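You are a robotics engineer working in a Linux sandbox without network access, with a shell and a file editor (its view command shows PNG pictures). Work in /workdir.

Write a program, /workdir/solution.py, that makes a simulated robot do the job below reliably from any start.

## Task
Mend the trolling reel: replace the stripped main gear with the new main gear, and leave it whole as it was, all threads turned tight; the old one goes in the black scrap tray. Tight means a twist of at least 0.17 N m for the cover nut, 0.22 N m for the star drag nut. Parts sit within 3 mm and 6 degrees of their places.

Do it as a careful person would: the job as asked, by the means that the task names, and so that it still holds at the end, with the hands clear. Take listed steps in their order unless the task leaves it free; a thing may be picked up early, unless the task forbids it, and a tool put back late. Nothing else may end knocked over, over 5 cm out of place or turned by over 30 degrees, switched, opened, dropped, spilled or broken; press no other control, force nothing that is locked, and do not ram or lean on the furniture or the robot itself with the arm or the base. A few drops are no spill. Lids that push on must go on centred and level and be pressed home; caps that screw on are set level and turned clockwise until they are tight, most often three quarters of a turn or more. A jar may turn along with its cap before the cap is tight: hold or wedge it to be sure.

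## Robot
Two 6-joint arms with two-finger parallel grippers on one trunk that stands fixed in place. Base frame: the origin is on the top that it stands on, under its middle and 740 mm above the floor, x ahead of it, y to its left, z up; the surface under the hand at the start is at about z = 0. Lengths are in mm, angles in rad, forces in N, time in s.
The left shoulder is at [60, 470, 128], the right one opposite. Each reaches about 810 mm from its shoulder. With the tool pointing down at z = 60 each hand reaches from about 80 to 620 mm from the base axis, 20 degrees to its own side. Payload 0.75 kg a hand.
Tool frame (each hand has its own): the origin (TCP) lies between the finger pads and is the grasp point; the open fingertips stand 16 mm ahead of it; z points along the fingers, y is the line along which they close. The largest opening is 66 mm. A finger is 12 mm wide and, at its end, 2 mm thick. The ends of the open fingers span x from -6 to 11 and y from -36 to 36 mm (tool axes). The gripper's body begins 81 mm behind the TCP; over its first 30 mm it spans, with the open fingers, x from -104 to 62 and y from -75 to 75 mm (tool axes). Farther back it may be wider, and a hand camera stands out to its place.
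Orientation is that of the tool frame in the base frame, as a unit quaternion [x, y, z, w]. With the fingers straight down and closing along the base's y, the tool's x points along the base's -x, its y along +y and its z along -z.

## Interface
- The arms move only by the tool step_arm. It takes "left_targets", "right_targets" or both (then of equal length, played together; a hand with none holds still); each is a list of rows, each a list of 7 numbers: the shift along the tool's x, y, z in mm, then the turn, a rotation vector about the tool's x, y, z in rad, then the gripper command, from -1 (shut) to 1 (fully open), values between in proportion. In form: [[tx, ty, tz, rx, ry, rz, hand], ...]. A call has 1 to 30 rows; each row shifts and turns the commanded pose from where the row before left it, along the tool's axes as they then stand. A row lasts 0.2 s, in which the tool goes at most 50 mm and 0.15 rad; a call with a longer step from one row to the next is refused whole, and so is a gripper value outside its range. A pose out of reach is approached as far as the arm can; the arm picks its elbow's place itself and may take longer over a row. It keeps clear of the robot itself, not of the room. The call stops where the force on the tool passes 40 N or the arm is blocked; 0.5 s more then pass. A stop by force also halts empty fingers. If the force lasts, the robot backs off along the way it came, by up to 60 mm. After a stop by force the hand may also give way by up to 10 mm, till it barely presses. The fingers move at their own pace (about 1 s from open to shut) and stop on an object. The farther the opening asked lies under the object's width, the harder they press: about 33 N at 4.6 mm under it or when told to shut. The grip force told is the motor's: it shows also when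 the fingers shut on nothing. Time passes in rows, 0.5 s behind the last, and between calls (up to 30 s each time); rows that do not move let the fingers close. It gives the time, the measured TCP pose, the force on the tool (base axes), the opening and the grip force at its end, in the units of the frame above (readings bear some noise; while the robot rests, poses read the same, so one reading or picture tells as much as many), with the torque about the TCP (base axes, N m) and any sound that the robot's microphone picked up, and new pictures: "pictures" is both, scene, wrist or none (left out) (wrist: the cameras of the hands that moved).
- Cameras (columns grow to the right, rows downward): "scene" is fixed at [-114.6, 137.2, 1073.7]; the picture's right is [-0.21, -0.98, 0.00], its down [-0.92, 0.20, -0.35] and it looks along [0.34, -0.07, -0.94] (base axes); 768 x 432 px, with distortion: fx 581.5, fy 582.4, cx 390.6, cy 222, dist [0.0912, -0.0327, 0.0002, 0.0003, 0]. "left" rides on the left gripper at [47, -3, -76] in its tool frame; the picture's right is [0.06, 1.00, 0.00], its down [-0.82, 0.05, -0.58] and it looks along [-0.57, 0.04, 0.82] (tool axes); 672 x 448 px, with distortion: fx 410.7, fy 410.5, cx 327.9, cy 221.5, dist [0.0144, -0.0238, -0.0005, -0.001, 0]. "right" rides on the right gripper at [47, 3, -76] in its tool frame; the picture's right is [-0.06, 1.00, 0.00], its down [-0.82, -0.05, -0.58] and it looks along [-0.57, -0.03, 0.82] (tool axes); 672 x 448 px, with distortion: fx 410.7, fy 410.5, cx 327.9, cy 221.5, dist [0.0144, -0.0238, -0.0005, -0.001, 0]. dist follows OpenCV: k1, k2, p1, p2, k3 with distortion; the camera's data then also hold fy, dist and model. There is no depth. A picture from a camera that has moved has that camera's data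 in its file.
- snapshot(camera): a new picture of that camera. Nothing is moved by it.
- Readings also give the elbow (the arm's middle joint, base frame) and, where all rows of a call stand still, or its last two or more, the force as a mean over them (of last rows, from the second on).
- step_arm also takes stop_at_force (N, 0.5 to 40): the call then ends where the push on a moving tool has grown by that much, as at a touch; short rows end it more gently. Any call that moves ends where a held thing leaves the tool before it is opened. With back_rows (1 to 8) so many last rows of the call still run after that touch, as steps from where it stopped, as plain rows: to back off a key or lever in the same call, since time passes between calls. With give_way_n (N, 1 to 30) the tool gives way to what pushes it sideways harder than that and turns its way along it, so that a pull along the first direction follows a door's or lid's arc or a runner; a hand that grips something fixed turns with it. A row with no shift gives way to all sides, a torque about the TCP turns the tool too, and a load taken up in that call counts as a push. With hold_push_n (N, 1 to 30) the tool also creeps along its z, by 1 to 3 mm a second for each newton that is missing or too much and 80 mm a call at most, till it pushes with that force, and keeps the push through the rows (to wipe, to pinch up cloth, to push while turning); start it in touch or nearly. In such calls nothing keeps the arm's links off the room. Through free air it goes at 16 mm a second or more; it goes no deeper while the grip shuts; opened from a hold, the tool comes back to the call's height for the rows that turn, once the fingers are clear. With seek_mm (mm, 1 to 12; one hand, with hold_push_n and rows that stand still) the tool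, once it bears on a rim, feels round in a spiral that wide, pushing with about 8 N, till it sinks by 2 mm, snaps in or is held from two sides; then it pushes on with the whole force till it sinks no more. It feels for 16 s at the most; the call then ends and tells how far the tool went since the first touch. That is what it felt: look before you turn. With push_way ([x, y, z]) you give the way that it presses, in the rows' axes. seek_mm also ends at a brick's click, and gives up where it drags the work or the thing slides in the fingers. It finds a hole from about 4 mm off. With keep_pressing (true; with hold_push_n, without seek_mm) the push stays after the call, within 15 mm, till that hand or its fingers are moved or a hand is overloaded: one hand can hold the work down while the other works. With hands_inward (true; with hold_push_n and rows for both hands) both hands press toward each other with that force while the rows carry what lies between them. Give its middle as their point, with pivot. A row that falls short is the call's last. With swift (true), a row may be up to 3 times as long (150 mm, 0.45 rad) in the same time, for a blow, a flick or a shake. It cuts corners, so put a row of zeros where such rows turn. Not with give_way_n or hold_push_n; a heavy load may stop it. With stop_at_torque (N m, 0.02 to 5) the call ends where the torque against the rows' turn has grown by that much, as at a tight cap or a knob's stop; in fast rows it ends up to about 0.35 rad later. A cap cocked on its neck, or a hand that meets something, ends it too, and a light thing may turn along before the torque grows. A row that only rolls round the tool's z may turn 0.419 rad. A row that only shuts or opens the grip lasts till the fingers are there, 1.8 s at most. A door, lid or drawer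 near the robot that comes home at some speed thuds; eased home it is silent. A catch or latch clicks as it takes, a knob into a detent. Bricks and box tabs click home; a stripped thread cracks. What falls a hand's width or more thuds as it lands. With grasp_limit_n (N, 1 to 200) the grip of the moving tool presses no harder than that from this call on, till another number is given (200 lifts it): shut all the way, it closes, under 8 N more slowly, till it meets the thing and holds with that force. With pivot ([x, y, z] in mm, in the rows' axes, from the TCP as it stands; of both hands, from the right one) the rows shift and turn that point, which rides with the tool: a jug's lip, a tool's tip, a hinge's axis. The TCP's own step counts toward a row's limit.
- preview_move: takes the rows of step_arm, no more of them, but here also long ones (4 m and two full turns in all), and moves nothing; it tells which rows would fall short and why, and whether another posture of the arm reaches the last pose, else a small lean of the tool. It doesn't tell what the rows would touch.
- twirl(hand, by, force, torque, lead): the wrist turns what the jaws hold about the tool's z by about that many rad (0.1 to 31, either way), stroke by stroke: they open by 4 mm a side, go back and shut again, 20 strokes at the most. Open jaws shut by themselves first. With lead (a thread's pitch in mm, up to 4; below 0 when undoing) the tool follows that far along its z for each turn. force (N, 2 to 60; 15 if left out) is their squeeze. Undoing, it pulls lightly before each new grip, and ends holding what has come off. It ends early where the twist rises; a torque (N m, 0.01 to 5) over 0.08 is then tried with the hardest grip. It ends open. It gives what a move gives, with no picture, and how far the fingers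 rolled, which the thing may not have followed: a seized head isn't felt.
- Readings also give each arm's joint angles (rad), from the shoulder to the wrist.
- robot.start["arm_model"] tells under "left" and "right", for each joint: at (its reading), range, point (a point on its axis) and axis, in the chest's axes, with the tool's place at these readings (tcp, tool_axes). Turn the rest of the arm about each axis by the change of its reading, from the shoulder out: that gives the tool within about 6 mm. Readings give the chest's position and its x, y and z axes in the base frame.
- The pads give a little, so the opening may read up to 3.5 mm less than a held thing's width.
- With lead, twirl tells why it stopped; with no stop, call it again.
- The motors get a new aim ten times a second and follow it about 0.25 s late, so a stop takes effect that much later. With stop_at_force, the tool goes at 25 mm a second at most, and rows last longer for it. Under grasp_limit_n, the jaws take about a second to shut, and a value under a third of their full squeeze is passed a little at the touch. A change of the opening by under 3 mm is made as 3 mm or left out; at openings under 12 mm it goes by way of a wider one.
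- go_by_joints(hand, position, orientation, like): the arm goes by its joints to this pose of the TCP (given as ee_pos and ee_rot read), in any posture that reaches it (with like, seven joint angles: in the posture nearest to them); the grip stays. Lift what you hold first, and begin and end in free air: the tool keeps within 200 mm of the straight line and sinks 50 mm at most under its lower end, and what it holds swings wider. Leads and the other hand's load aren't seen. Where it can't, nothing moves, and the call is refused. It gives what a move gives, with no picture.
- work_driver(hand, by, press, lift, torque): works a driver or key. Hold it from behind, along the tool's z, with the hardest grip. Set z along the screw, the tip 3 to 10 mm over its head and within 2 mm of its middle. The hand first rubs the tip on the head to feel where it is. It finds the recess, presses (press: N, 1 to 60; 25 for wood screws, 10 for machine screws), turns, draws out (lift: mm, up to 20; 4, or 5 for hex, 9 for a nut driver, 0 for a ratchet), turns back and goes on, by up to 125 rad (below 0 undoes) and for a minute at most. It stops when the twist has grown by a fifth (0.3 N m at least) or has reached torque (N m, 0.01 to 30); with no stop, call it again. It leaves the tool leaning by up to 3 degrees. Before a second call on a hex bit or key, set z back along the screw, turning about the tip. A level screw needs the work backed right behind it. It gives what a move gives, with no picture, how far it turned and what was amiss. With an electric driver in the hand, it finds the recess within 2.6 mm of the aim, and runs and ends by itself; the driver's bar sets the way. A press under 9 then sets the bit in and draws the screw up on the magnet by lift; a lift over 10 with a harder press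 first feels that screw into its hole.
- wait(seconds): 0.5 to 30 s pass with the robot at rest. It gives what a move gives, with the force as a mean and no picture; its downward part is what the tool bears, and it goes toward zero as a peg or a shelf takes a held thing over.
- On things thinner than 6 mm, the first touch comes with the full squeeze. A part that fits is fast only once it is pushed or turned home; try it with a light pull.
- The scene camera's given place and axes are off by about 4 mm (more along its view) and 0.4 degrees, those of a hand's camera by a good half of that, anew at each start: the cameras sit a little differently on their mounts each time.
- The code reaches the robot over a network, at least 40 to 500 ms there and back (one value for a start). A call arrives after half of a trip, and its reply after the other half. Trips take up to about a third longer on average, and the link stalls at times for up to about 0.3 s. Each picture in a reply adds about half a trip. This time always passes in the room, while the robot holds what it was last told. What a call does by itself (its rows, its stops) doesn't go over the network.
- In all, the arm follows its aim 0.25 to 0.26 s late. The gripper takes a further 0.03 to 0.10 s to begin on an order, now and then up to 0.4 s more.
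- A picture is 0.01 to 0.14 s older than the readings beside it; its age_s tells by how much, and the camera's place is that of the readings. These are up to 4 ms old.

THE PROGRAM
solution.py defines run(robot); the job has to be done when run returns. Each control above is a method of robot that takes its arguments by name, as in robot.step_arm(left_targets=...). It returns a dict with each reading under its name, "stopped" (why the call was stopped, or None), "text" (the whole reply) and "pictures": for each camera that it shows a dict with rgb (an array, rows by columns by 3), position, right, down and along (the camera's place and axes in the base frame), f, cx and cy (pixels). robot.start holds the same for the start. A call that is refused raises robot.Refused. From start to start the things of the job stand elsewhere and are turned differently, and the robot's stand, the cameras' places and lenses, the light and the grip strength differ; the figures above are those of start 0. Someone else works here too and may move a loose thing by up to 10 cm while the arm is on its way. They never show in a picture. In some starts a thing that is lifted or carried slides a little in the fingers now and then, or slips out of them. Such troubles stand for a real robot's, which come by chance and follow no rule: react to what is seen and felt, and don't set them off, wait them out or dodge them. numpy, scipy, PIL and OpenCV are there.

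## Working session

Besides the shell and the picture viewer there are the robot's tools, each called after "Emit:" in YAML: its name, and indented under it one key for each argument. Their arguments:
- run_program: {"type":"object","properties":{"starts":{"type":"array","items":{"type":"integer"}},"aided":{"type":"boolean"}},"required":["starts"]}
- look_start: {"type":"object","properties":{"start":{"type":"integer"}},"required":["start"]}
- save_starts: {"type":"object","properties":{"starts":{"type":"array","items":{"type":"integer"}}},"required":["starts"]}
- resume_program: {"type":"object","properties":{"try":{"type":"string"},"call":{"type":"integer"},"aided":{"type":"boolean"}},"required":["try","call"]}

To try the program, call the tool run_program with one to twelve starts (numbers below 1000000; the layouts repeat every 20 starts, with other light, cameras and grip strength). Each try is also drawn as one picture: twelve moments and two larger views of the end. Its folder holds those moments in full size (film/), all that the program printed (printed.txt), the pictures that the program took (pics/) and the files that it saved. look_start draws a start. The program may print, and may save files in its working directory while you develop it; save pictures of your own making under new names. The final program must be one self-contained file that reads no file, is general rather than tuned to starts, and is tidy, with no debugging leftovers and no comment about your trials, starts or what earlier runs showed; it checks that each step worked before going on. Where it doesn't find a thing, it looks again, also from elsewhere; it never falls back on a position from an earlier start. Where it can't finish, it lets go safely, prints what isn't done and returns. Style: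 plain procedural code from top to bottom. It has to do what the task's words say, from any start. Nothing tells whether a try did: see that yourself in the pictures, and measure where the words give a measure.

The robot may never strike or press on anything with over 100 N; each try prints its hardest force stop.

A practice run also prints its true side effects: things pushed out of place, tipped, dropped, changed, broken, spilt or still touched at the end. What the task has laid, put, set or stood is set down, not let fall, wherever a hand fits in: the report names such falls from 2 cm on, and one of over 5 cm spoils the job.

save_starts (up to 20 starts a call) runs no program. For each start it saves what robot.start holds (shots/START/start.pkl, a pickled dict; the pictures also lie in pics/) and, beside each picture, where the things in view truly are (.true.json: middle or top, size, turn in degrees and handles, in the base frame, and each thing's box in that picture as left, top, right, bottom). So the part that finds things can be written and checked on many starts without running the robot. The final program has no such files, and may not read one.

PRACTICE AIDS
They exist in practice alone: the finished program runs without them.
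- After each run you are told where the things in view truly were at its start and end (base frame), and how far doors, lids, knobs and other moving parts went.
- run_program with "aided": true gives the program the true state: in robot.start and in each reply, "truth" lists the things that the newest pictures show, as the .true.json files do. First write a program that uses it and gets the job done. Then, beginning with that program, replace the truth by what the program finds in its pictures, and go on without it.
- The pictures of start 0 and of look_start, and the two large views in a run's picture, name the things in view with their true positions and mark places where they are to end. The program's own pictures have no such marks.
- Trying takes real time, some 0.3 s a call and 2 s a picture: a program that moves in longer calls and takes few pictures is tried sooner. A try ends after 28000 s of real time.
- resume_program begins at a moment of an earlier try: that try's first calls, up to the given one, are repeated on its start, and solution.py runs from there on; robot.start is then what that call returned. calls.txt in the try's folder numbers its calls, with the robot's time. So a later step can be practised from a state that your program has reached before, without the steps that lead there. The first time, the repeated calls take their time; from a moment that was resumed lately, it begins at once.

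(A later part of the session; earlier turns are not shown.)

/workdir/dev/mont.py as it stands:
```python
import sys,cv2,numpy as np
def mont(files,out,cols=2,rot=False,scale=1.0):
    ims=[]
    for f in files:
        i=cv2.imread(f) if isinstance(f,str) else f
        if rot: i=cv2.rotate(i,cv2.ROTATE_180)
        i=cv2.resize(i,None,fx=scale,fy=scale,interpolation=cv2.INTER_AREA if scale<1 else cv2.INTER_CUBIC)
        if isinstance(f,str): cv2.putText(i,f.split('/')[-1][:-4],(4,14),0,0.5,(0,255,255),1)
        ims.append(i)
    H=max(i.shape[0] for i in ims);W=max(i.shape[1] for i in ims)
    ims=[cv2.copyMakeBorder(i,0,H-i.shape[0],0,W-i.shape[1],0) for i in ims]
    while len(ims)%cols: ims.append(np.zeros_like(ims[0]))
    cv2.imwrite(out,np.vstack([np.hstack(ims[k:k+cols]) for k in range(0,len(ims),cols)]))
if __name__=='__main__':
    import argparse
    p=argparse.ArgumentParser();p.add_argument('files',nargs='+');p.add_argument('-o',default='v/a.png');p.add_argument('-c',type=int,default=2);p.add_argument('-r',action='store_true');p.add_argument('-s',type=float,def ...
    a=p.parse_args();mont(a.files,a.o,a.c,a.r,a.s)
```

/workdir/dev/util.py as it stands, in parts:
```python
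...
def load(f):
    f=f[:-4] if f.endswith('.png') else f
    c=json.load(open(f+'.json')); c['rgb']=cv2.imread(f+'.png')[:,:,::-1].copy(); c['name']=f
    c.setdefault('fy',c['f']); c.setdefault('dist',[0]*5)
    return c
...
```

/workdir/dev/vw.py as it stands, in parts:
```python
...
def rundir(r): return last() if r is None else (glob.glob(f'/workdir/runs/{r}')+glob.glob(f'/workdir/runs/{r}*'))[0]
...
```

```bash
cd /workdir/dev && cat work.py harness.py y2.py b.sh lg.sh
```

```text
from see import *

STAR_PLAY = 41.0


def raised(T, z):
    return frame((0, 0, z)) @ T


def grasp(name, turn=0.0):
    """The tool's pose in the frame of a part that it holds from above."""
    return down((0, 0, PARTS[name]['tips']), np.pi + PARTS[name]['across'] + turn) @ frame((-PAD, 0, -TIP))


def overhang(arm):
    """How far the fingers, or what they hold, reach below the TCP."""
    if not arm['held']:
        return TIP
    T = wanted(arm)
    return max(TIP, T[2, 3] - min(apply(T @ arm['hold'], s['points'])[:, 2].min() for s in SHAPES[arm['held']]))


def clear(job):
    """The height at which things pass over the reel."""
    return 218.0 if 'crank' in job['on'] else 205.0


def rise_to(robot, arm, z, pace=25):
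    """Goes straight up until the TCP truly is at z or higher."""
    for _ in range(3):
        if true_pose(arm)[2, 3] < z - 2.5:
            rise(robot, arm, max(z, wanted(arm)[2, 3] + z - true_pose(arm)[2, 3]), pace)


def travel(robot, job, arm, T, within=None):
    """Goes to T, as low as the things on the way allow."""
    A, B = wanted(arm)[:2, 3], T[:2, 3]
    path = A + np.linspace(0, 1, 41)[:, None] * (B - A)
    by_reel = np.linalg.norm(path - arm['reel'][:2, 3], axis=1) < (200 if arm['held'] == 'cover' else 165)
    high, low = clear(job) + overhang(arm), 65 + overhang(arm)
    if np.linalg.norm(B - A) > 25:
        floor = high if by_reel.any() else low
        rise_to(robot, arm, floor)
        if by_reel.any() and not by_reel[-1]:
            edge = T.copy()
            edge[:3, 3] = (*path[np.flatnonzero(by_reel)[-1]], wanted(arm)[2, 3])
            move(robot, arm, edge)
            floor = low
        if T[2, 3] < floor - 4:
            move(robot, arm, raised(T, floor - T[2, 3]))
    move(robot, arm, T, within)


def go_home(robot, arm):
    rise_to(robot, arm, 245)
    move(robot, arm, down((300, arm['shoulder'][1], 300), 0))


def calibrate(robot, job, arm):
    """Looks at the reel from several sides, to learn where it stands and how the arm's readings err."""
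    views = (((15, -35, 262), -0.9), ((20, 0, 255), 0), ((15, 20, 255), 0.7), ((0, -30, 245), -1.5))
    side = frame() if arm['side'] == 'right' else frame((-40, 0, 0), np.pi)
    good = 0
    for n, (p, turn) in enumerate(views):
        move(robot, arm, arm['reel'] @ side @ down(p, np.pi + turn))
        if n == 0:
            feel_slack(robot, arm)
        good += see_reel(robot, job, arm, moved=1.5 if good else 10)
    dbg('errors', np.degrees(arm['errors'][:6]), arm['errors'][6:9], arm['reel'][:3, 3])
    if good < 3:
        raise Trouble('the reel is not where it was seen')


def check_reel(robot, job, arm, name=None):
    if not (see_reel(robot, job, arm, name) or see_reel(robot, job, arm, name)):
        raise Trouble('the %s is not seen in its place' % (name or 'reel'))


def reach_for(robot, job, arm, name, turn=0.0):
    """Brings the open fingers round a part that is on the reel."""
    def goal():
        return arm['reel'] @ job['on'][name] @ grasp(name, turn)

    arm['grip'] = OPEN
    travel(robot, job, arm, raised(goal(), max(22, 226 - goal()[2, 3])))
    check_reel(robot, job, arm, name)
    arm['grip'] = PARTS[name]['opening']
    move(robot, arm, raised(goal(), 16), 1.5, 20)
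    see_reel(robot, job, arm, name)
    move(robot, arm, goal(), 1.0, 5)
    state('at ' + name, arm)


def shut_on(robot, arm, name, P):
    """Grips the part that is at P. Gives its pose in the tool's frame."""
    set_grip(robot, arm, 0)
    state('grip ' + name, arm)
    if not -4 < arm['width'] - PARTS[name]['width'] < (11 if name == 'star' else 4):
        raise Trouble('the fingers have missed the ' + name)
    hold = inv(true_pose(arm)) @ P
    hold[1, 3] = 0
    anchor(robot, arm)
    return hold


def draw_off(robot, job, arm, name, hold):
    """Lifts a gripped part off its shaft."""
    arm['held'], arm['hold'] = name, hold
    del job['on'][name]
    rise(robot, arm, wanted(arm)[2, 3] + 14, 3)
    state('drawn', arm)
    if name == 'cover':
        rise(robot, arm, wanted(arm)[2, 3] + 60, 8)
    rise_to(robot, arm, clear(job) + overhang(arm), 8)
    state('up', arm)
    see_held(robot, arm)


def let_go(robot, arm):
    name, arm['held'] = arm['held'], None
    anchor(robot, arm)
    set_grip(robot, arm, PARTS[name]['opening'])
    state('open', arm)


def set_down(robot, job, arm, p, heading=0.0):
    name = arm['held']

    def goal(z):
        T = down((0, 0, 0), heading)
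        T[:3, 3] = p - apply(T, arm['hold'][:3, 3])
        return raised(T, z)

    travel(robot, job, arm, goal(34))
    see_held(robot, arm)
    move(robot, arm, goal(9), 2.5, 8)
    if not lower(robot, arm, 30):
        raise Trouble('the %s finds nothing to stand on' % name)
    P = true_pose(arm) @ arm['hold']
    job['lying'][name] = frame(P[:3, 3], yaw_of(P))
    dbg('set', name, P[:3, 3])
    let_go(robot, arm)
    rise(robot, arm, wanted(arm)[2, 3] + 45, 10)
    set_grip(robot, arm, OPEN)
    see_part(robot, job, arm, name, 15)


def pull_off(robot, job, arm, name):
    reach_for(robot, job, arm, name)
    draw_off(robot, job, arm, name, shut_on(robot, arm, name, arm['reel'] @ job['on'][name]))


def stroke_of(job, arm, name, way):
    """The hand's turn against a nut at which a stroke begins, and the stroke's length. way: 1 to do up, -1 to undo."""
    if name == 'nut':
        return way * 0.9 - yaw_of(job['on'].get(name, frame())), 1.8
    notch = np.pi / 3
    wrist = posture(arm, arm['reel'] @ job['on'].get(name, PARTS[name]['seat']) @ grasp(name))[5] * way
    back = np.floor((2.7 + wrist) / notch) * notch
    return way * back, 2.7 - wrist + back


def regrip(robot, job, arm, name, by, way, sight):
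    """Lets go of a nut that has turned by that much and goes back for the next stroke. Gives that stroke's length."""
    seat = PARTS[name]['seat']
    P = job['on'][name] @ frame((0, 0, -PITCH * by / TURN), -by if name == 'star' else 0)
    P[2, 3] = np.clip(P[2, 3], seat[2, 3], seat[2, 3] + THREAD)
    job['on'][name] = P
    turn, stroke = stroke_of(job, arm, name, way)
    set_grip(robot, arm, PARTS[name]['opening'])
    roll(robot, arm, posture(arm, arm['reel'] @ P @ grasp(name, turn))[5] - arm['goal'][5])
    if sight:
        check_reel(robot, job, arm, name)
    move(robot, arm, arm['reel'] @ job['on'][name] @ grasp(name, turn), 1.3)
    return stroke


def engage(robot, job, arm, name, firm):
    """Closes on a nut for a stroke. The star is driven with some play unless it must be held."""
    P = arm['reel'] @ job['on'][name]
    if firm or name != 'star':
        return shut_on(robot, arm, name, P)
    set_grip(robot, arm, STAR_PLAY)
    state('play', arm)
    return inv(wanted(arm)) @ P


def unscrew(robot, job, arm, name):
    turn, stroke = stroke_of(job, arm, name, -1)
    reach_for(robot, job, arm, name, turn)
    turned, left = 0.0, (PARTS[name]['seat'][2, 3] + THREAD - job['on'][name][2, 3]) / PITCH * TURN
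    for n in range(40):
        pull = turned > left - 1
        hold = engage(robot, job, arm, name, pull)
        z, wrist = arm['read'][2, 3], arm['q'][5]
        screw(robot, arm, hold, -(1.6 if pull else stroke), stop_at_torque=0.9, **(dict(hold_push_n=2, push_way=[0, 0, -1], rest=3) if pull else {}))
        by = arm['q'][5] - wrist
        turned -= by
        state('roll %.2f' % (turned / 6.283), arm)
        if pull:
            anchor(robot, arm)
            if arm['read'][2, 3] > z + 4 - PITCH * by / TURN:
                return draw_off(robot, job, arm, name, hold)
        if turned > left + 3 * TURN:
            break
        stroke = regrip(robot, job, arm, name, by, -1, name == 'star' or n % 3 == 2)
    raise Trouble('the %s does not come off' % name)


def pick_up(robot, job, arm, name, heading=0.0):
    def place():
        P = job['lying'][name]
        turn, period = wrap(heading - heading_of(P @ grasp(name))), PARTS[name]['period']
        return frame(P[:3, 3], yaw_of(P) + (round(turn / period) * period if period else turn))

    arm['grip'] = OPEN
    travel(robot, job, arm, raised(place() @ grasp(name), 55))
    if not see_part(robot, job, arm, name, 25):
        del job['lying'][name]
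        raise Trouble('the %s is not where it was' % name)
    move(robot, arm, raised(place() @ grasp(name), 22), 1.5, 15)
    if not see_part(robot, job, arm, name, 6):
        del job['lying'][name]
        raise Trouble('the %s is not where it was' % name)
    arm['grip'] = PARTS[name]['opening']
    move(robot, arm, place() @ grasp(name), 0.9, 6)
    P = place()
    del job['lying'][name]
    arm['hold'], arm['held'] = shut_on(robot, arm, name, P), name
    rise(robot, arm, wanted(arm)[2, 3] + 20, 5)


def seek(robot, arm):
    """Lets the held part feel round on what it has caught on."""
    anchor(robot, arm)
    state('before seek', arm)
    play(robot, arm, [arm['aim']] * 3, hold_push_n=4, seek_mm=3)
    state('SEEK', arm)
    anchor(robot, arm)


def slide_on(robot, job, arm, turn, stop):
    """Threads the held part on its shaft and lowers it until it rests, at about the height stop."""
    name = arm['held']
    tip = STUB_TOP if name == 'nut' else SHAFT_TOP - (38 if name == 'cover' else 0)

    def goal(z):
        return arm['reel'] @ frame((*PARTS[name]['seat'][:2, 3], z), turn) @ inv(arm['hold'])

    def height():
        return (inv(arm['reel']) @ true_pose(arm) @ arm['hold'])[2, 3]

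    travel(robot, job, arm, goal(clear(job) + 8))
    for _ in range(3):
        move(robot, arm, goal(tip + 14), 1.5, 10)
        see_held(robot, arm)
        if name not in ('new', 'cover'):
            see_reel(robot, job, arm, moved=1.0)
        move(robot, arm, goal(tip + 3) @ frame(DEV.get('offset', (0, 0, 0))), 0.6, 3)
        state('over tip', arm)
        for _ in range(4):
            while not lower(robot, arm, 2, 2 if height() > tip - 3 else 7 if height() > stop + 12 else 2.5):
                if height() < stop - 9:
                    raise Trouble('the %s has passed its shaft' % name)
            if height() > stop + 2.5:
                see_held(robot, arm)
            dbg('rests', name, round(height() - stop, 1))
            if height() < stop + 2.5:
                return
            seek(robot, arm)
        if height() < tip - 4:
            return
        rise(robot, arm, wanted(arm)[2, 3] + 10, 4)
    raise Trouble('the %s does not go on' % name)


def leave(robot, job, arm, name):
    """Opens the fingers, draws back and checks that the part sits in its place."""
    anchor(robot, arm)
    set_grip(robot, arm, PARTS[name]['opening'])
    rise(robot, arm, wanted(arm)[2, 3] + 20, 6)
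    rise_to(robot, arm, 226, 15)
    set_grip(robot, arm, OPEN)
    check_reel(robot, job, arm, name)
    if abs(job['on'][name][2, 3] - PARTS[name]['seat'][2, 3]) > 2:
        raise Trouble('the %s is not down in its place' % name)


def put_on(robot, job, arm, name):
    seat = PARTS[name]['seat']
    slide_on(robot, job, arm, 0, seat[2, 3] + (name == 'cap'))
    if name == 'cap':
        for _ in range(10):
            follow(robot, arm, [raised(wanted(arm), -2)])
            state('press', arm)
            if 'snap' in arm['text'] or arm['force'][2] > 32:
                break
    job['on'][name], arm['held'] = seat, None
    leave(robot, job, arm, name)


def screw_on(robot, job, arm, name):
    seat = PARTS[name]['seat']
    turn, stroke = stroke_of(job, arm, name, 1)
    slide_on(robot, job, arm, turn, seat[2, 3] + THREAD)
    job['on'][name], hold, arm['held'] = raised(seat, THREAD) @ frame(yaw=turn if name == 'star' else 0), arm['hold'], None
    anchor(robot, arm)
    turned, running = 0.0, []
    for n in range(40):
        push, wrist = job['on'][name][2, 3] > seat[2, 3] + THREAD - 1, arm['q'][5]
        done = screw(robot, arm, hold, stroke, stop_at_torque=0.15, **(dict(hold_push_n=2) if push else {}))
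        by = arm['q'][5] - wrist
        turned += by
        state('roll %.2f' % (turned / 6.283), arm)
        if push:
            anchor(robot, arm)
        if not done:
            break
        running.append(arm['torque'][2])
        stroke = regrip(robot, job, arm, name, by, 1, name == 'star' or n % 3 == 2)
        hold = engage(robot, job, arm, name, job['on'][name][2, 3] > seat[2, 3] + THREAD - 1)
    job['on'][name] = frame(seat[:3, 3], yaw_of(job['on'][name]))
    regrip(robot, job, arm, name, by, 1, True)
    hold = engage(robot, job, arm, name, True)
    wrist = arm['q'][5]
    for _ in range(16):
        screw(robot, arm, hold, 0.05)
        state('tight', arm)
        shot(robot, job, arm, 'tight'); dbg('   truth', tr('cover nut' if name == 'nut' else 'star drag nut'), tr('trolling reel'))
        if arm['torque'][2] - np.median(running) > PARTS[name]['tight']:
            break
    job['on'][name] = job['on'][name] @ frame(yaw=wrist - arm['q'][5] if name == 'star' else 0)
    leave(robot, job, arm, name)
import pickle, glob, os, time
np.set_printoptions(precision=2, suppress=True, linewidth=200)
DEV = dict(calls=0, shots=0, reply=None, job=None, truths={})
def dbg(*a):
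    with open('log.txt', 'a') as f: print(f"[{DEV['calls']}]", *a, file=f)
def keep(cam, job, arm, tag='', show=()):
    c = {k: v for k, v in cam.items() if k not in ('edge', 'hand', 'rgb') and isinstance(k, str)}
    c['png'] = cv2.imencode('.png', cam['rgb'])[1]; c['show'] = list(show)
    pickle.dump(dict(cam=c, reel=arm.get('reel'), on=dict(job.get('on', {}), body=np.eye(4)), lying=dict(job.get('lying', {})), width=arm['width'], mount=arm['mount'], side=arm['side'], tag=tag, held=arm['held'], hold=arm.get('hold'),
                     truth=DEV['reply'].get('truth')), open(f"cam_{DEV['calls']:03d}.pkl", 'wb'))
def truth(name):
    return DEV['truths'].get(name)
def tr(name):
    t = truth(name); return t and (t['centre'], t['yaw'], t['tilt'])
class Counting:
    def __init__(s, robot): s._r = robot; s.start = robot.start; s.Refused = robot.Refused; s._see(robot.start)
    def _see(s, r):
        DEV['reply'] = r
        for t in r.get('truth') or ():
            if 'centre' in t: DEV['truths'][t['name']] = t
    def __getattr__(s, n):
        def f(**k):
            r = getattr(s._r, n)(**k); DEV['calls'] += 1; s._see(r)
            for l in r['text'].split('\n'):
                if 'heard' in l: dbg('HEARD', l[:200])
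            return r
        return f
def checkpoint(job, name):
    pickle.dump((job, DEV['calls'], DEV.get('truths')), open(f"ck_{DEV['calls']:04d}.pkl", 'wb')); dbg('== checkpoint', name, 'call', DEV['calls'], 'cpu', round(time.process_time()))
def resumed(robot):
    if robot.start['clock'] > 0:
        import base64, zlib
        job, DEV['calls'], DEV['truths'] = pickle.loads(zlib.decompress(base64.b64decode(SAVED))); DEV['job'] = job; return job
def state(tag, arm):
    T = true_pose(arm); job = DEV['job']
    if 'reel' in arm and np.linalg.norm(T[:2, 3] - arm['reel'][:2, 3]) < 80: T = inv(arm['reel']) @ T
    extra = [l[:300] for l in arm['text'].split('\n') if not l.startswith(('left_', 'right_', 'chest', 'clock', 'truth', 'right joints', 'left joints'))]
    dbg(tag, 'pad', apply(T, (PAD, 0, TIP)).round(1), 'z', (T[:2, 2] * 57.3).round(1), 'lag', (gap(arm['read'], arm['aim']) * (1, 1, 1, 57, 57, 57)).round(1), 'w', arm['width'], 'F', arm['force'], arm['torque'], 'roll', round(arm['q'][5], 2), *extra)
def shot(robot, job, arm, tag=''):
    cam = look(robot, arm); keep(cam, job, arm, tag); return cam
NAMES = dict(cap='crank cap', crank='reel crank', star='star drag nut', sleeve='spacer sleeve', nut='cover nut', cover='side cover', drum='drag drum', old='stripped main gear', new='new main gear')
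HALF = dict(cap=9, crank=17.5, star=6, sleeve=8, nut=12.5, cover=25, drum=5, old=9, new=9)
def run(robot):
    robot = Counting(robot); job = resumed(robot)
    if not job:
        t = truth('trolling reel')
        job = DEV['job'] = {'on': {n: p['seat'] for n, p in PARTS.items() if n != 'new'}, 'lying': {}, 'done': 0}
        job['right'] = new_arm(robot, 'right'); job['left'] = new_arm(robot, 'left')
        job['right']['reel'] = job['left']['reel'] = frame((*t['centre'][:2], 0), np.radians(t['yaw'])) @ frame((30, 0, 0))
    right, left = job['right'], job['left']
    def locate(name):
        DEV['truths'].pop(NAMES[name], None)
        for c in ('right', 'left', 'scene'):
            robot.snapshot(camera=c)
            if truth(NAMES[name]): break
        if not truth(NAMES[name]): go_home(robot, right); go_home(robot, left); robot.snapshot(camera='scene'); robot.snapshot(camera='right')
        t = truth(NAMES[name]); print(DEV['calls'], 'located', name, tr(NAMES[name]), 'reel', tr('trolling reel')); dbg('LOCATED', name, t)
        if not t or t['tilt'] > 10 and not (name in ('sleeve', 'drum') and t['tilt'] > 170): raise KeyError('not upright')
        r = truth('trolling reel'); R = frame((*r['centre'][:2], 0), np.radians(r['yaw'])) @ frame((30, 0, 0))
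        P = frame(np.subtract(t['centre'], (0, 0, HALF[name])), np.radians(t['yaw'])) @ frame((28 if name == 'cover' else 0, 0, 0))
        if P[2, 3] > 90 and np.linalg.norm((inv(R) @ P - PARTS[name]['seat'])[:2, 3]) < 4: job['on'][name] = frame((*PARTS[name]['seat'][:2, 3], P[2, 3]), yaw_of(inv(R) @ P))
        else: job['lying'][name] = P
    def start(name):
        go_home(robot, left); robot.snapshot(camera='scene'); calibrate(robot, job, right)
    def off(name):
        if name in job['on']: (unscrew if name in ('star', 'nut') else pull_off)(robot, job, right, name)
        else: pick_up(robot, job, right, name)
        if name == 'old': robot.snapshot(camera='scene')
        set_down(robot, job, right, (*PARTS[name]['spot'], 0) if name != 'old' else (*truth('black scrap tray')['centre'][:2], 4), 0 if name != 'old' else np.pi / 2)
    def hand_over(name):
        go_home(robot, right)
        if not left.get('ok'): left['reel'] = right['reel']; calibrate(robot, job, left); left['ok'] = True
        pick_up(robot, job, left, 'new', -0.8)
        c = apply(left['reel'], (-30, 0, 0)); corners = apply(left['reel'], [(x, y, 0) for x in np.linspace(-130, 70, 11) for y in (-75, 75)])
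        x = next(x for x in np.arange(c[0] + 115, 600, 5) if np.linalg.norm(corners[:, :2] - (x, 0), axis=1).min() > 42)
        set_down(robot, job, left, (x, 0, 0), -np.pi / 2); go_home(robot, left)
    def on(name):
        if name in job['on']: (unscrew if name in ('star', 'nut') else pull_off)(robot, job, right, name)
        else: pick_up(robot, job, right, name, np.pi / 2 if name == 'new' else 0)
        DEV['offset'] = dict(nut=(0, 1.8, 0), cap=(1.8, 0, 0)).get(name, (0, 0, 0))
        (screw_on if name in ('star', 'nut') else put_on)(robot, job, right, name)
    steps = [(start, 'cap')] + [(off, n) for n in 'cap crank star sleeve nut cover drum old'.split()] + [(hand_over, 'new')] + [(on, n) for n in 'new drum cover nut sleeve star crank cap'.split()]
    try:
        for f, name in steps[job['done']:]:
            for attempt in range(4):
                try:
                    if name not in job['on'] and name not in job['lying']: locate(name)
                    f(name); break
                except Trouble as e:
                    arm = left if f is hand_over else right
                    print(DEV['calls'], 'TROUBLE', f.__name__, e, true_pose(arm)[:3, 3].round()); dbg('TROUBLE', e)
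                    if arm['held'] and arm['width'] > PARTS[name]['width'] - 5 and 'left the tool' not in (arm['stopped'] or ''): raise
                    arm['held'] = None; anchor(robot, arm); set_grip(robot, arm, PARTS[name]['opening']); rise_to(robot, arm, 245, 10); set_grip(robot, arm, OPEN); shot(robot, job, arm, 'lost')
            else: raise Trouble('gave up')
            job['done'] += 1; checkpoint(job, f.__name__ + ' ' + name)
        go_home(robot, right); print('done', DEV['calls'])
    except (Trouble, KeyError) as e:
        print('END', e, DEV['calls'], 'step', job['done'])
    robot.snapshot(camera='scene'); robot.snapshot(camera='right')
#!/bin/bash
cd /workdir/dev; ./build.sh geo.py kin.py hand.py parts.py ctl.py see.py work.py harness.py $1; [ -n "$2" ] && ./ck.sh $2 $3; python3 -m py_compile ../solution.py
#!/bin/bash
cd /workdir; d=runs/$1; [ -n "$1" -a -d "$d" ] || d=$(ls -d runs/$1* | tail -1)
sed -e "s/stops so far.*//" -e 's/(the readings are from after the stop); //' -e 's/the commanded pose is now the measured one/REBASED/' -e 's/  */ /g' -e 's/\[ /[/g' -e 's/ \]/]/g' $d/log.txt
```

```bash
cd /workdir/dev && for s in 1 2 17; do echo == $s; ./lg.sh 028_start$s | grep -E "tight|  truth" | awk '{print}' | sed -e 's/.*lag \[[^]]*\] w/w/' | paste - - | cut -c1-210 | awk 'NR%1==0' ; done | head -80
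```

```text
== 1
w 22.5 F [2.1 0.7 0.2] [-0.19 0.06 0.26] roll -0.69	w 22.5 F [-2.6 -6.9 -0.7] [0.15 -0.05 0.29] roll -0.64
w 22.3 F [-2.7 -6.7 0.8] [0.01 0. 0.25] roll -0.59	w 22.3 F [-1.7 -6.3 0.1] [-0.04 0.09 0.25] roll -0.53
w 22.5 F [-0.8 -6. 0.5] [0.06 -0.03 0.23] roll -0.49	w 22.5 F [-2.3 -7.4 0.3] [0.02 0.01 0.31] roll -0.44
w 22.5 F [-0.8 -3.9 0.2] [0.09 -0.02 0.33] roll -0.4	w 36.6 F [-0.2 0. 10.8] [-0.28 0.16 0.36] roll -2.49
w 36.6 F [0. -0.2 5.8] [-0.34 0.18 0.46] roll -2.45	w 38.0 F [1.1 1.5 5.6] [-0.1 0.14 0.46] roll -1.7
w 38.0 F [-1.4 -4.3 6.8] [0.2 0.13 0.46] roll -1.66	w 38.0 F [-0.9 -5. 9.3] [0.35 0.05 0.54] roll -1.62
== 2
w 22.6 F [1.9 4.4 0.1] [-0.03 0.04 0.22] roll -0.99	w 22.6 F [1.9 1.7 -0.7] [-0.21 0.04 0.3] roll -0.95
w 22.6 F [1.7 0. 0.6] [-0.1 0.03 0.33] roll -0.91	w 38.2 F [-0.7 -6.3 0.9] [0.16 0.07 0.37] roll -2.38
w 38.2 F [-0.4 -0.5 6.9] [-0.34 0.04 0.45] roll -2.34	
== 17
w 22.6 F [0.1 -0.4 3.3] [-0.18 0.07 0.18] roll -1.18	w 22.6 F [-3.8 -11.9 0.] [0.21 -0.04 0.27] roll -1.13
w 22.6 F [2.8 3.9 8.4] [-0.39 0.19 0.24] roll -1.08	w 22.6 F [-1.8 -9.3 1.3] [0.07 -0.03 0.32] roll -1.04
w 22.6 F [1.2 3.6 8.] [-0.27 0.14 0.29] roll -0.98	w 22.6 F [-0.5 -5.5 2.1] [0.05 -0.04 0.29] roll -0.94
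w 22.6 F [-1.9 -6.2 1.8] [0.02 0. 0.28] roll -0.89	w 22.6 F [-3.7 -12.3 0.6] [0.12 0.06 0.25] roll -0.83
w 22.6 F [2.2 3.3 -0.8] [0.01 0.12 0.33] roll -0.79	w 22.6 F [-1.4 -8.8 -5.8] [0.16 -0.02 0.34] roll -0.74
w 22.6 F [-0.2 -2.3 11.2] [-0.36 0.09 0.26] roll -1.19	w 22.6 F [-2.5 -10.2 8.3] [-0.01 0.01 0.29] roll -1.14
w 22.6 F [-0.1 -1.3 9.5] [-0.27 0.13 0.27] roll -1.09	w 22.6 F [-2.5 -9.3 7.] [0.03 0.07 0.19] roll -1.04
w 22.6 F [1.5 0.6 10.6] [-0.35 0.28 0.24] roll -0.98	w 22.6 F [-2.9 -10. 6.9] [0.03 0. 0.23] roll -0.94
w 22.6 F [0.3 -0.6 12.4] [-0.27 0.2 0.28] roll -0.89	w 22.6 F [-1. -3.2 8.1] [-0.25 0.21 0.36] roll -0.84
w 36.3 F [1.7 2.4 8.2] [0.17 0.37 0.49] roll -1.97	
```

```bash
cd /workdir && ls runs | tail -12; cat runs/028_start1/printed.txt | head; ls shots | head -30; cat shots/0/*scene.true.json 2>/dev/null | head -50; ls shots/0 shots/0/pics
```

```text
025_start1
025_start17
026_start0
026_start17
027_start0
027_start17
028_start0
028_start1
028_start17
028_start2
028_start4
028_start5
440 located new ([248.0, 166.0, 13.0], -109.0, 0) reel ([209.0, -95.0, 96.0], -120.0, 0)
950 TROUBLE on the star is not down in its place [ 190. -118.  226.]
done 1209
0
1
10
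11
12
13
14
15
16
17
18
19
2
3
4
5
6
7
8
9
shots/0:
pics
start.pkl

shots/0/pics:
000_left.json
000_left.png
000_left.true.json
000_right.json
000_right.png
000_right.true.json
000_scene.json
000_scene.png
000_scene.true.json
```

```bash
cd /workdir/dev && for s in 1 17; do echo == $s; ./lg.sh 028_start$s | grep -E -A1 "\] tight" | grep -v "^--" | sed -e 's/.*lag \(\[[^]]*\]\) w/\1 w/' | cut -c1-200 ; done | head -70; ./lg.sh 028_start1 | grep -n "truth" | head -5
```

```text
== 1
[0.2 1.8 8.7 1.2 -0.5 -2.] w 22.5 F [2.1 0.7 0.2] [-0.19 0.06 0.26] roll -0.69
[787] truth ([214.0, -87.0, 143.0], -24.0, 0) ([209.0, -95.0, 96.0], -120.0, 0)
[0.6 2.8 5. 0.8 -0.3 -1.7] w 22.5 F [-2.6 -6.9 -0.7] [0.15 -0.05 0.29] roll -0.64
[789] truth ([214.0, -87.0, 143.0], -27.0, 0) ([209.0, -95.0, 96.0], -120.0, 0)
[0.6 2.8 5. 0.8 -0.3 -2.] w 22.3 F [-2.7 -6.7 0.8] [0.01 0. 0.25] roll -0.59
[791] truth ([214.0, -87.0, 143.0], -27.0, 0) ([209.0, -95.0, 96.0], -120.0, 0)
[0.7 2.8 5. 0.8 -0.2 -1.5] w 22.3 F [-1.7 -6.3 0.1] [-0.04 0.09 0.25] roll -0.53
[793] truth ([214.0, -87.0, 143.0], -28.0, 0) ([209.0, -95.0, 96.0], -120.0, 0)
[1. 2.7 4.9 0.8 -0.2 -1.7] w 22.5 F [-0.8 -6. 0.5] [0.06 -0.03 0.23] roll -0.49
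[795] truth ([214.0, -87.0, 143.0], -28.0, 0) ([209.0, -95.0, 96.0], -120.0, 0)
[1.1 2.6 4.9 0.8 -0.2 -2.1] w 22.5 F [-2.3 -7.4 0.3] [0.02 0.01 0.31] roll -0.44
[797] truth ([214.0, -87.0, 143.0], -29.0, 0) ([209.0, -95.0, 96.0], -120.0, 0)
[2.1 2.2 4.9 0.8 -0.2 -2.6] w 22.5 F [-0.8 -3.9 0.2] [0.09 -0.02 0.33] roll -0.4
[799] truth ([214.0, -87.0, 143.0], -30.0, 0) ([209.0, -95.0, 96.0], -120.0, 0)
[0.6 1.2 0.5 0.5 -0.2 -2.8] w 36.6 F [-0.2 0. 10.8] [-0.28 0.16 0.36] roll -2.49
[942] truth ([194.0, -121.0, 164.0], -25.0, 0) ([209.0, -95.0, 96.0], -120.0, 0)
[0.6 1.2 0.5 0.5 -0.1 -3.3] w 36.6 F [0. -0.2 5.8] [-0.34 0.18 0.46] roll -2.45
[944] truth ([194.0, -121.0, 164.0], -28.0, 0) ([209.0, -95.0, 96.0], -120.0, 0)
[0.8 -0.8 1.7 0.2 -0.1 -3.1] w 38.0 F [1.1 1.5 5.6] [-0.1 0.14 0.46] roll -1.7
[1120] truth ([194.0, -121.0, 164.0], -10.0, 0) ([209.0, -95.0, 96.0], -120.0, 0)
[1.3 0.5 -1.4 -0.3 0. -3.5] w 38.0 F [-1.4 -4.3 6.8] [0.2 0.13 0.46] roll -1.66
[1122] truth ([194.0, -121.0, 164.0], -13.0, 0) ([209.0, -95.0, 96.0], -120.0, 0)
[1.4 0.5 -1.4 -0.1 -0. -4.] w 38.0 F [-0.9 -5. 9.3] [0.35 0.05 0.54] roll -1.62
[1124] truth ([194.0, -121.0, 164.0], -15.0, 0) ([209.0, -95.0, 96.0], -120.0, 0)
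== 17
[-0.2 1. 4.5 0.5 0.1 -1.3] w 22.6 F [0.1 -0.4 3.3] [-0.18 0.07 0.18] roll -1.18
[834] truth ([229.0, 30.0, 143.0], -44.0, 0) ([229.0, 20.0, 96.0], -89.0, 0)
[-0. 1.7 5.9 0.9 -0. -1.4] w 22.6 F [-3.8 -11.9 0.] [0.21 -0.04 0.27] roll -1.13
[836] truth ([229.0, 30.0, 143.0], -47.0, 0) ([229.0, 20.0, 96.0], -89.0, 0)
[-0.3 0.7 3.1 0.4 0.1 -1.7] w 22.6 F [2.8 3.9 8.4] [-0.39 0.19 0.24] roll -1.08
[838] truth ([229.0, 30.0, 143.0], -49.0, 0) ([229.0, 20.0, 96.0], -89.0, 0)
[-0.4 0.6 3.1 0.5 0.1 -2.2] w 22.6 F [-1.8 -9.3 1.3] [0.07 -0.03 0.32] roll -1.04
[840] truth ([229.0, 30.0, 143.0], -51.0, 0) ([229.0, 20.0, 96.0], -89.0, 0)
[-0.2 0.2 3.1 0.4 0.2 -1.6] w 22.6 F [1.2 3.6 8.] [-0.27 0.14 0.29] roll -0.98
[842] truth ([229.0, 30.0, 143.0], -51.0, 0) ([229.0, 20.0, 96.0], -89.0, 0)
[-0.3 0.5 3.2 0.4 0.1 -2.1] w 22.6 F [-0.5 -5.5 2.1] [0.05 -0.04 0.29] roll -0.94
[844] truth ([229.0, 30.0, 143.0], -51.0, 0) ([229.0, 20.0, 96.0], -89.0, 0)
[-0.1 0.7 3.4 0.4 -0.1 -1.9] w 22.6 F [-1.9 -6.2 1.8] [0.02 0. 0.28] roll -0.89
[846] truth ([229.0, 30.0, 143.0], -52.0, 0) ([229.0, 20.0, 96.0], -89.0, 0)
[0.2 2.3 6.3 1.1 -0.3 -1.7] w 22.6 F [-3.7 -12.3 0.6] [0.12 0.06 0.25] roll -0.83
[848] truth ([229.0, 30.0, 143.0], -52.0, 0) ([229.0, 20.0, 96.0], -89.0, 0)
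[-0.5 0.3 11.6 1.3 -0.5 -2.] w 22.6 F [2.2 3.3 -0.8] [0.01 0.12 0.33] roll -0.79
[850] truth ([229.0, 30.0, 143.0], -52.0, 0) ([229.0, 20.0, 96.0], -89.0, 0)
[-1.7 0.9 11.5 1.4 -0.4 -2.2] w 22.6 F [-1.4 -8.8 -5.8] [0.16 -0.02 0.34] roll -0.74
[852] truth ([229.0, 30.0, 143.0], -53.0, 0) ([229.0, 20.0, 96.0], -89.0, 0)
[0. 0.6 -4.9 -0.6 0.3 -2.] w 22.6 F [-0.2 -2.3 11.2] [-0.36 0.09 0.26] roll -1.19
[1203] truth ([228.0, 29.0, 143.0], 2.0, 0) ([228.0, 19.0, 96.0], -89.0, 0)
[0.3 0.6 -4.7 -0.5 0.1 -2.] w 22.6 F [-2.5 -10.2 8.3] [-0.01 0.01 0.29] roll -1.14
[1205] truth ([228.0, 29.0, 143.0], 1.0, 0) ([228.0, 19.0, 96.0], -89.0, 0)
[0.2 0.3 -4.4 -0.5 0. -1.8] w 22.6 F [-0.1 -1.3 9.5] [-0.27 0.13 0.27] roll -1.09
[1207] truth ([228.0, 29.0, 143.0], 0.0, 0) ([228.0, 19.0, 96.0], -89.0, 0)
[0.2 0.3 -4.1 -0.4 0.2 -1.6] w 22.6 F [-2.5 -9.3 7.] [0.03 0.07 0.19] roll -1.04
[1209] truth ([228.0, 29.0, 143.0], 0.0, 0) ([228.0, 19.0, 96.0], -89.0, 0)
[0.4 0.3 -3.6 -0.2 0.2 -1.4] w 22.6 F [1.5 0.6 10.6] [-0.35 0.28 0.24] roll -0.98
[1211] truth ([228.0, 29.0, 143.0], 0.0, 0) ([228.0, 19.0, 96.0], -89.0, 0)
[0.4 0.3 -3.3 -0.1 0.1 -1.9] w 22.6 F [-2.9 -10. 6.9] [0.03 0. 0.23] roll -0.94
[1213] truth ([228.0, 29.0, 143.0], 0.0, 0) ([228.0, 19.0, 96.0], -89.0, 0)
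[0.4 0.2 -3.1 -0.2 0.1 -1.9] w 22.6 F [0.3 -0.6 12.4] [-0.27 0.2 0.28] roll -0.89
[1215] truth ([228.0, 29.0, 143.0], -1.0, 0) ([228.0, 19.0, 96.0], -89.0, 0)
[0.5 0.4 -3.2 -0.2 0.2 -2.1] w 22.6 F [-1. -3.2 8.1] [-0.25 0.21 0.36] roll -0.84
[1217] truth ([228.0, 29.0, 143.0], -2.0, 0) ([228.0, 19.0, 96.0], -89.0, 0)
[1.5 -0.6 1.6 0.4 0.1 -3.2] w 36.3 F [1.7 2.4 8.2] [0.17 0.37 0.49] roll -1.97
[1367] truth ([229.0, -11.0, 164.0], 4.0, 0) ([228.0, 19.0, 96.0], -89.0, 0)
567:[787] truth ([214.0, -87.0, 143.0], -24.0, 0) ([209.0, -95.0, 96.0], -120.0, 0)
569:[789] truth ([214.0, -87.0, 143.0], -27.0, 0) ([209.0, -95.0, 96.0], -120.0, 0)
571:[791] truth ([214.0, -87.0, 143.0], -27.0, 0) ([209.0, -95.0, 96.0], -120.0, 0)
573:[793] truth ([214.0, -87.0, 143.0], -28.0, 0) ([209.0, -95.0, 96.0], -120.0, 0)
575:[795] truth ([214.0, -87.0, 143.0], -28.0, 0) ([209.0, -95.0, 96.0], -120.0, 0)
```

```bash
cd /workdir && python3 - <<'E'
import json
d=json.load(open('shots/0/pics/000_scene.true.json'))
for t in (d if isinstance(d,list) else d.values()): print(t)
E
```

```text
0.0
[{'name': 'trolling reel', 'centre': [218.0, -14.0, 96.0], 'size': [200.0, 150.0, 191.0], 'yaw': -55.0, 'tilt': 0, 'foot_top_z': [0.0, 191.0], 'box': [365, 177, 493, 303]}, {'name': 'new main gear', 'centre': [213.0, 205.0, 13.0], 'size': [56.0, 56.0, 18.0], 'yaw': -97.0, 'tilt': 0, 'foot_top_z': [4.0, 22.0], 'box': [301, 249, 333, 280]}, {'name': 'side cover', 'centre': [219.0, -16.0, 117.0], 'size': [128.0, 104.0, 50.0], 'yaw': -55.0, 'tilt': 0, 'foot_top_z': [92.0, 142.0], 'box': [400, 186, 466, 256]}, {'name': 'reel crank', 'centre': [236.0, -38.0, 187.0], 'size': [112.0, 22.0, 35.0], 'yaw': -55.0, 'tilt': 0, 'foot_top_z': [170.0, 205.0], 'box': [424, 163, 473, 219]}, {'name': 'cover nut', 'centre': [213.0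, -6.0, 142.0], 'size': [24.0, 24.0, 25.0], 'yaw': -55.0, 'tilt': 0, 'foot_top_z': [130.0, 155.0], 'box': [423, 213, 438, 224]}, {'name': 'star drag nut', 'centre': [236.0, -38.0, 164.0], 'size': [56.0, 49.0, 12.0], 'yaw': -55.0, 'tilt': 0, 'foot_top_z': [158.0, 170.0], 'box': [430, 181, 464, 212]}, {'name': 'crank cap', 'centre': [236.0, -38.0, 189.0], 'size': [19.0, 19.0, 18.0], 'yaw': -55.0, 'tilt': 0, 'foot_top_z': [180.0, 198.0], 'box': [442, 185, 455, 198]}, {'name': 'black scrap tray', 'top': [200.0, -279.0, 4.0], 'size': [132.0, 132.0], 'yaw': -89.0}, {'name': 'gear change leaflet', 'centre': [523.0, -143.0, 133.0], 'size': [420.0, 193.0, 265.0], 'yaw': -87.0, 'tilt': 0, 'foot_top_z': [0.0, 265.0], 'box': [343, -3, 568, 156]}, {'name': 'black scrap tray', 'centre': [200.0, -279.0, 15.0], 'size': [140.0, 140.0, 30.0], 'yaw': -89.0, 'tilt': 0, 'foot_top_z': [0.0, 30.0], 'box': [519, 177, 615, 262]}, {'name': 'decoy motor', 'centre': [530.0, 340.0, 27.0], 'size': [26.0, 26.0, 54.0], 'yaw': 102.0, 'tilt': 0, 'foot_top_z': [0.0, 54.0], 'box': [214, 116, 233, 139]}, {'name': 'white spares tray', 'centre': [213.0, 205.0, 8.0], 'size': [130.0, 130.0, 16.0], 'yaw': -97.0, 'tilt': 0, 'foot_top_z': [0.0, 16.0], 'box': [281, 228, 353, 302]}]
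```

```bash
cd /workdir && python3 - <<'E'
import cv2, numpy as np
ims=[cv2.resize(cv2.imread(f'shots/{n}/pics/000_scene.png'),(512,288),interpolation=cv2.INTER_AREA) for n in (0,1,2,3,4,5,7,9,11,13,17,19)]
cv2.imwrite('v/a.png',np.vstack([np.hstack(ims[i:i+3]) for i in range(0,12,3)]))
E
cat dev/vw.py dev/util.py dev/f5.py; cat dev/build.sh dev/ck.sh
```

```text
import sys,pickle,glob,argparse
from util import *
from see import *
from mont import mont
def last(): return sorted(glob.glob('/workdir/runs/*'))[-1]
def rundir(r): return last() if r is None else (glob.glob(f'/workdir/runs/{r}')+glob.glob(f'/workdir/runs/{r}*'))[0]
def cam_of(r,n):
    d=pickle.load(open(f'{rundir(r)}/cam_{int(n):03d}.pkl','rb'))
    if 'png' in d['cam']: d['cam']['rgb']=cv2.imdecode(d['cam']['png'],1)
    return d
if __name__=='__main__':
    p=argparse.ArgumentParser();p.add_argument('n',nargs='*');p.add_argument('-r');p.add_argument('-c',type=int,default=2);p.add_argument('-s',type=float,default=1);p.add_argument('-o',action='store_true');p.add_argument('-k',type=int,nargs=4);p.add_argument('-g',type=float,default=1)
    a=p.parse_args(); ims=[]
    for n in a.n or [f.split('_')[-1][:-4] for f in sorted(glob.glob(rundir(a.r)+'/cam_*.pkl'))]:
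        r,n=n.split(':') if ':' in n else (a.r,n)
        d=cam_of(r,n); c=d['cam']; items=[]
        if a.o:
            R=c.get('reel',inv(c['T'])@d['reel'])
            items=[(SHAPES[k],R@T) for k,T in d['on'].items()]+[(SHAPES[k],T) for k,T in c.get('show',())]
        H,W=c['rgb'].shape[:2]
        crop=None if a.k is None else (W-a.k[2],H-a.k[3],W-a.k[0],H-a.k[1])
        im=overlay(c,items,a.s,others=finger_items(inv(d['mount']),d['width']),crop=crop,gamma=a.g)
        im=np.ascontiguousarray(im); cv2.putText(im,f"{n} {d['tag']}",(4,14),0,0.5,(0,255,255),1); ims.append(im)
    mont(ims,'/workdir/v/a.png',a.c)
import json,cv2,numpy as np,glob,pickle
from geo import *
np.set_printoptions(precision=2, suppress=True, linewidth=170)
def load(f):
    f=f[:-4] if f.endswith('.png') else f
    c=json.load(open(f+'.json')); c['rgb']=cv2.imread(f+'.png')[:,:,::-1].copy(); c['name']=f
    c.setdefault('fy',c['f']); c.setdefault('dist',[0]*5)
    return c
def overlay(cam,items,scale=2,rot=True,others=(),crop=None,gamma=1.0):
    im=cam['rgb'][:,:,::-1]
    if gamma!=1: im=(255*(im/255.)**gamma).astype(np.uint8)
    im=cv2.resize(im,None,fx=scale,fy=scale,interpolation=cv2.INTER_CUBIC)
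    cols=[(0,255,255),(255,0,255),(255,255,0),(0,128,255),(0,255,0),(255,255,255)]
    for i,(s,T) in enumerate(items):
        p,_=visible_edges(cam,s,T,list(items[:i])+list(items[i+1:])+list(others))
        for u in project(cam,apply(T,p)):
            x,y=np.round((u+.5)*scale-.5).astype(int)
            if scale>=3: cv2.circle(im,(x,y),1,cols[i%6],-1)
            else: im[y,x]=cols[i%6]
    if crop is not None:
        x0,y0,x1,y1=[int(c*scale) for c in crop]; im=im[max(y0,0):y1,max(x0,0):x1]
    return cv2.rotate(im,cv2.ROTATE_180) if rot else im
def pose(r,h):
    T=np.eye(4); T[:3,:3]=Rot.from_quat(r[h+'_ee_rot']).as_matrix(); T[:3,3]=r[h+'_ee_pos']; return T
def calib_run(d):
    log=pickle.load(open(d+'/log.pkl','rb'))
    files=sorted(f for f in glob.glob(d+'/pics/*.png') if not f.split('/')[-1].startswith('000'))
    skip={1,37,39,41,43,45,47,49,51,53,55,56}
    idx=[i for i in range(1,len(log)) if i not in {1}|set(range(38,56,2))|{56}]
    assert len(idx)==len(files),(len(idx),len(files))
    out=[]
    for i,f in zip(idx,files):
        c=load(f); c['r']=log[i]; c['side']=log[i]['h']; c['tool']=pose(log[i],c['side']); c['w']=log[i][c['side']+'_grip_width']
        c['q']=np.array(log[i][c['side']+'_joint angles'])[[0,1,3,4,5,6]]
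        out.append(c)
    return log,out
import pickle,glob,numpy as np,sys
from kin import *
np.set_printoptions(precision=1,suppress=True,linewidth=200,formatter={'float':lambda v:'%5.1f'%v})
log,ch=pickle.load(open('/workdir/runs/023_start8/fr.pkl','rb'))
for R in (440,):
    L=[l for l in log if l[0]==R]; c=np.array([l[1] for l in L])*1000; raw=np.array([l[6] for l in L])[:,JOINTS]*1000
    for k in range(1,45):
        print(k%2,'dc',c[k]-c[k-1],'dq',raw[k]-raw[k-1],'lag',c[k]-raw[k])
#!/bin/bash
cd /workdir/dev; cat "$@" | grep -v -E '^from (geo|kin|hand|util|ctl|parts|see|work|find) import' > ../solution.py
#!/bin/bash
# ck.sh RUN CALL : appends the saved state to the practice build
python3 - "$@" <<'P'
import sys,glob,base64,zlib
f=glob.glob(f'/workdir/runs/{sys.argv[1]}*/ck_{int(sys.argv[2]):04d}.pkl')[0]
open('/workdir/solution.py','a').write('\nSAVED = %r\n'%base64.b64encode(zlib.compress(open(f,'rb').read())))
P
```

View /workdir/v/a.png

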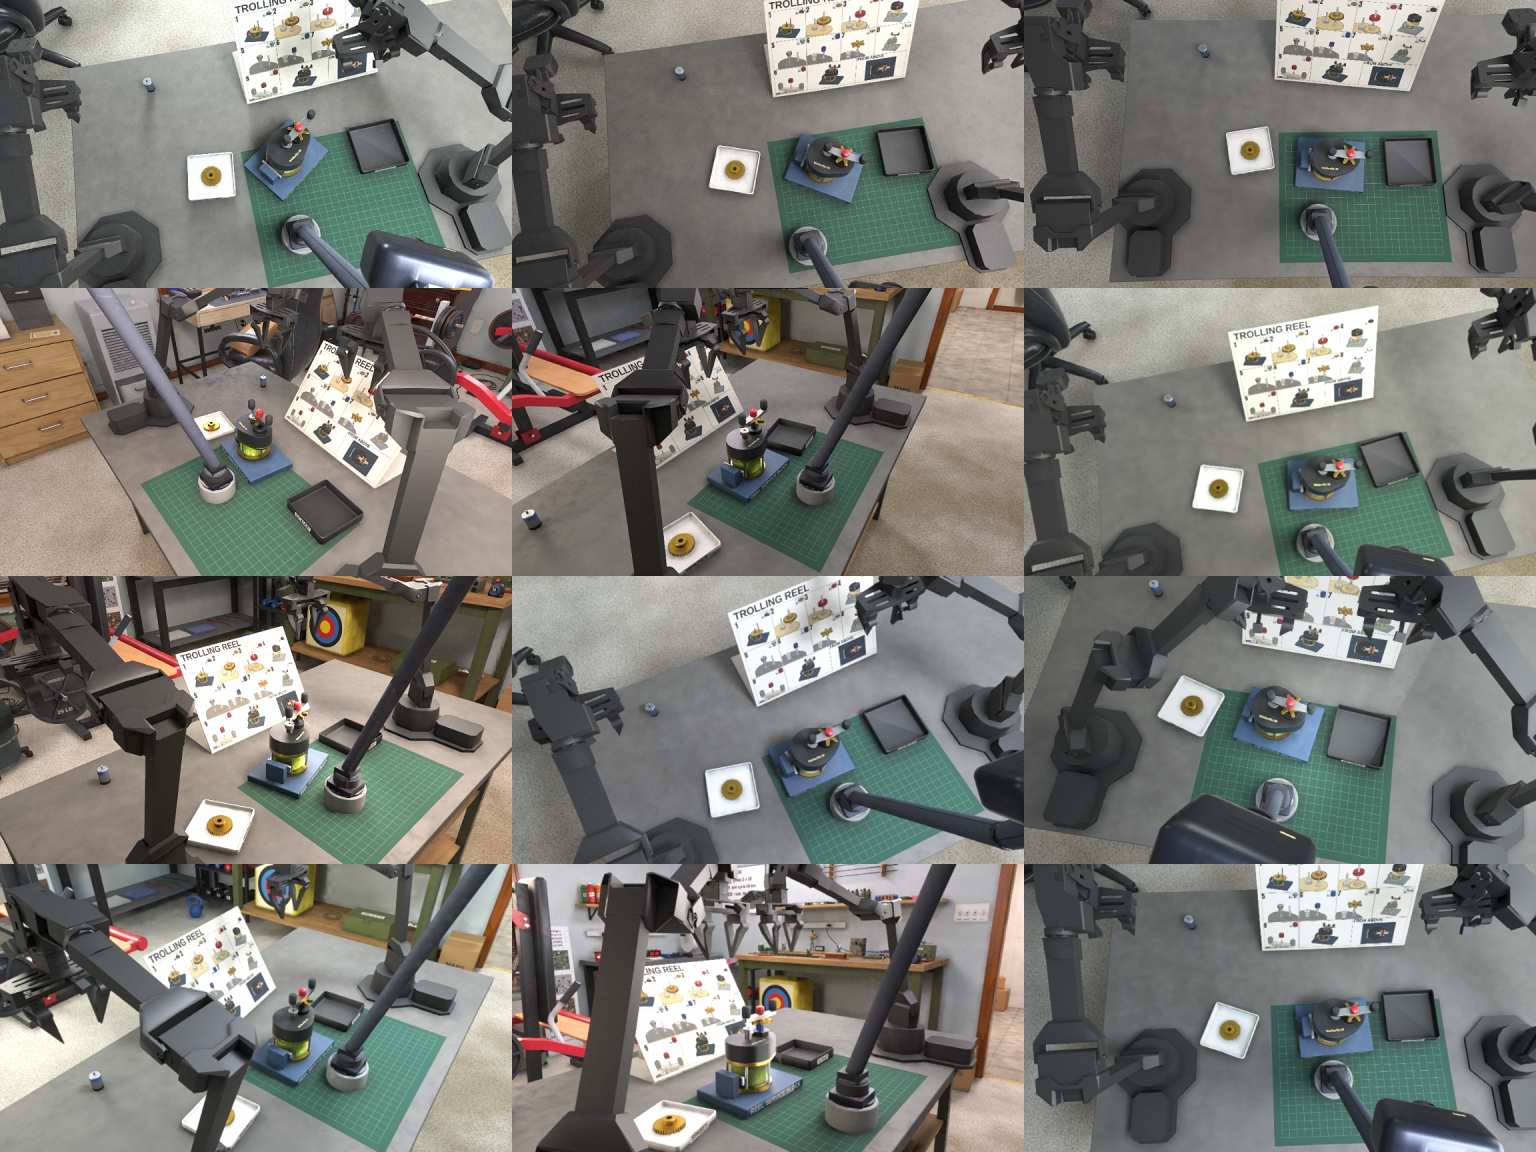

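```bash
cd /workdir/dev && python3 - <<'E'
from vw import *
for r in ('028_start4','028_start2','028_start17'):
    out=[]
    for f in sorted(glob.glob(rundir(r)+'/cam_*.pkl'),key=lambda f:int(f.split('_')[-1][:-4])):
        d=pickle.load(open(f,'rb'))
        if d['tag'] in('part','lost'): out.append((int(f.split('_')[-1][:-4]),d['tag'][0],d['cam']['show'][0][0] if d['cam']['show'] else ''))
    print(r,' '.join('%d%s:%s'%o for o in out))
E
```

```text
028_start4 38p:cap 59l:
028_start2 38p:cap 65p:crank 152p:star 177p:sleeve 352p:nut 378p:cover 407p:drum 435p:old 451p:new 453p:new 475p:new 481p:new 484p:new 532p:drum 536p:drum 578p:cover 580p:cover 624l: 668p:nut 671p:nut 853p:sleeve 855p:sleeve 895p:star 898p:star 1009p:crank 1011p:crank 1044p:cap 1047p:cap
028_start17 39p:cap 66p:crank 153p:star 183p:sleeve 361p:nut 388p:cover 421p:drum 451p:old 467p:new 471p:new 491p:new 497p:new 501p:new 553p:drum 557p:drum 605p:cover 608p:cover 651p:nut 655p:nut 863l: 1227p:sleeve 1231p:sleeve 1274p:star 1276p:star 1377p:crank 1380p:crank 1416p:cap 1418p:cap
```

```bash
cd /workdir/dev && python3 vw.py 028_start4:59 028_start2:352 028_start2:378 028_start2:407 028_start2:435 028_start2:451 028_start2:624 028_start17:421 028_start17:491 -c 3 -s 0.75
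```

```text
(no output)
```

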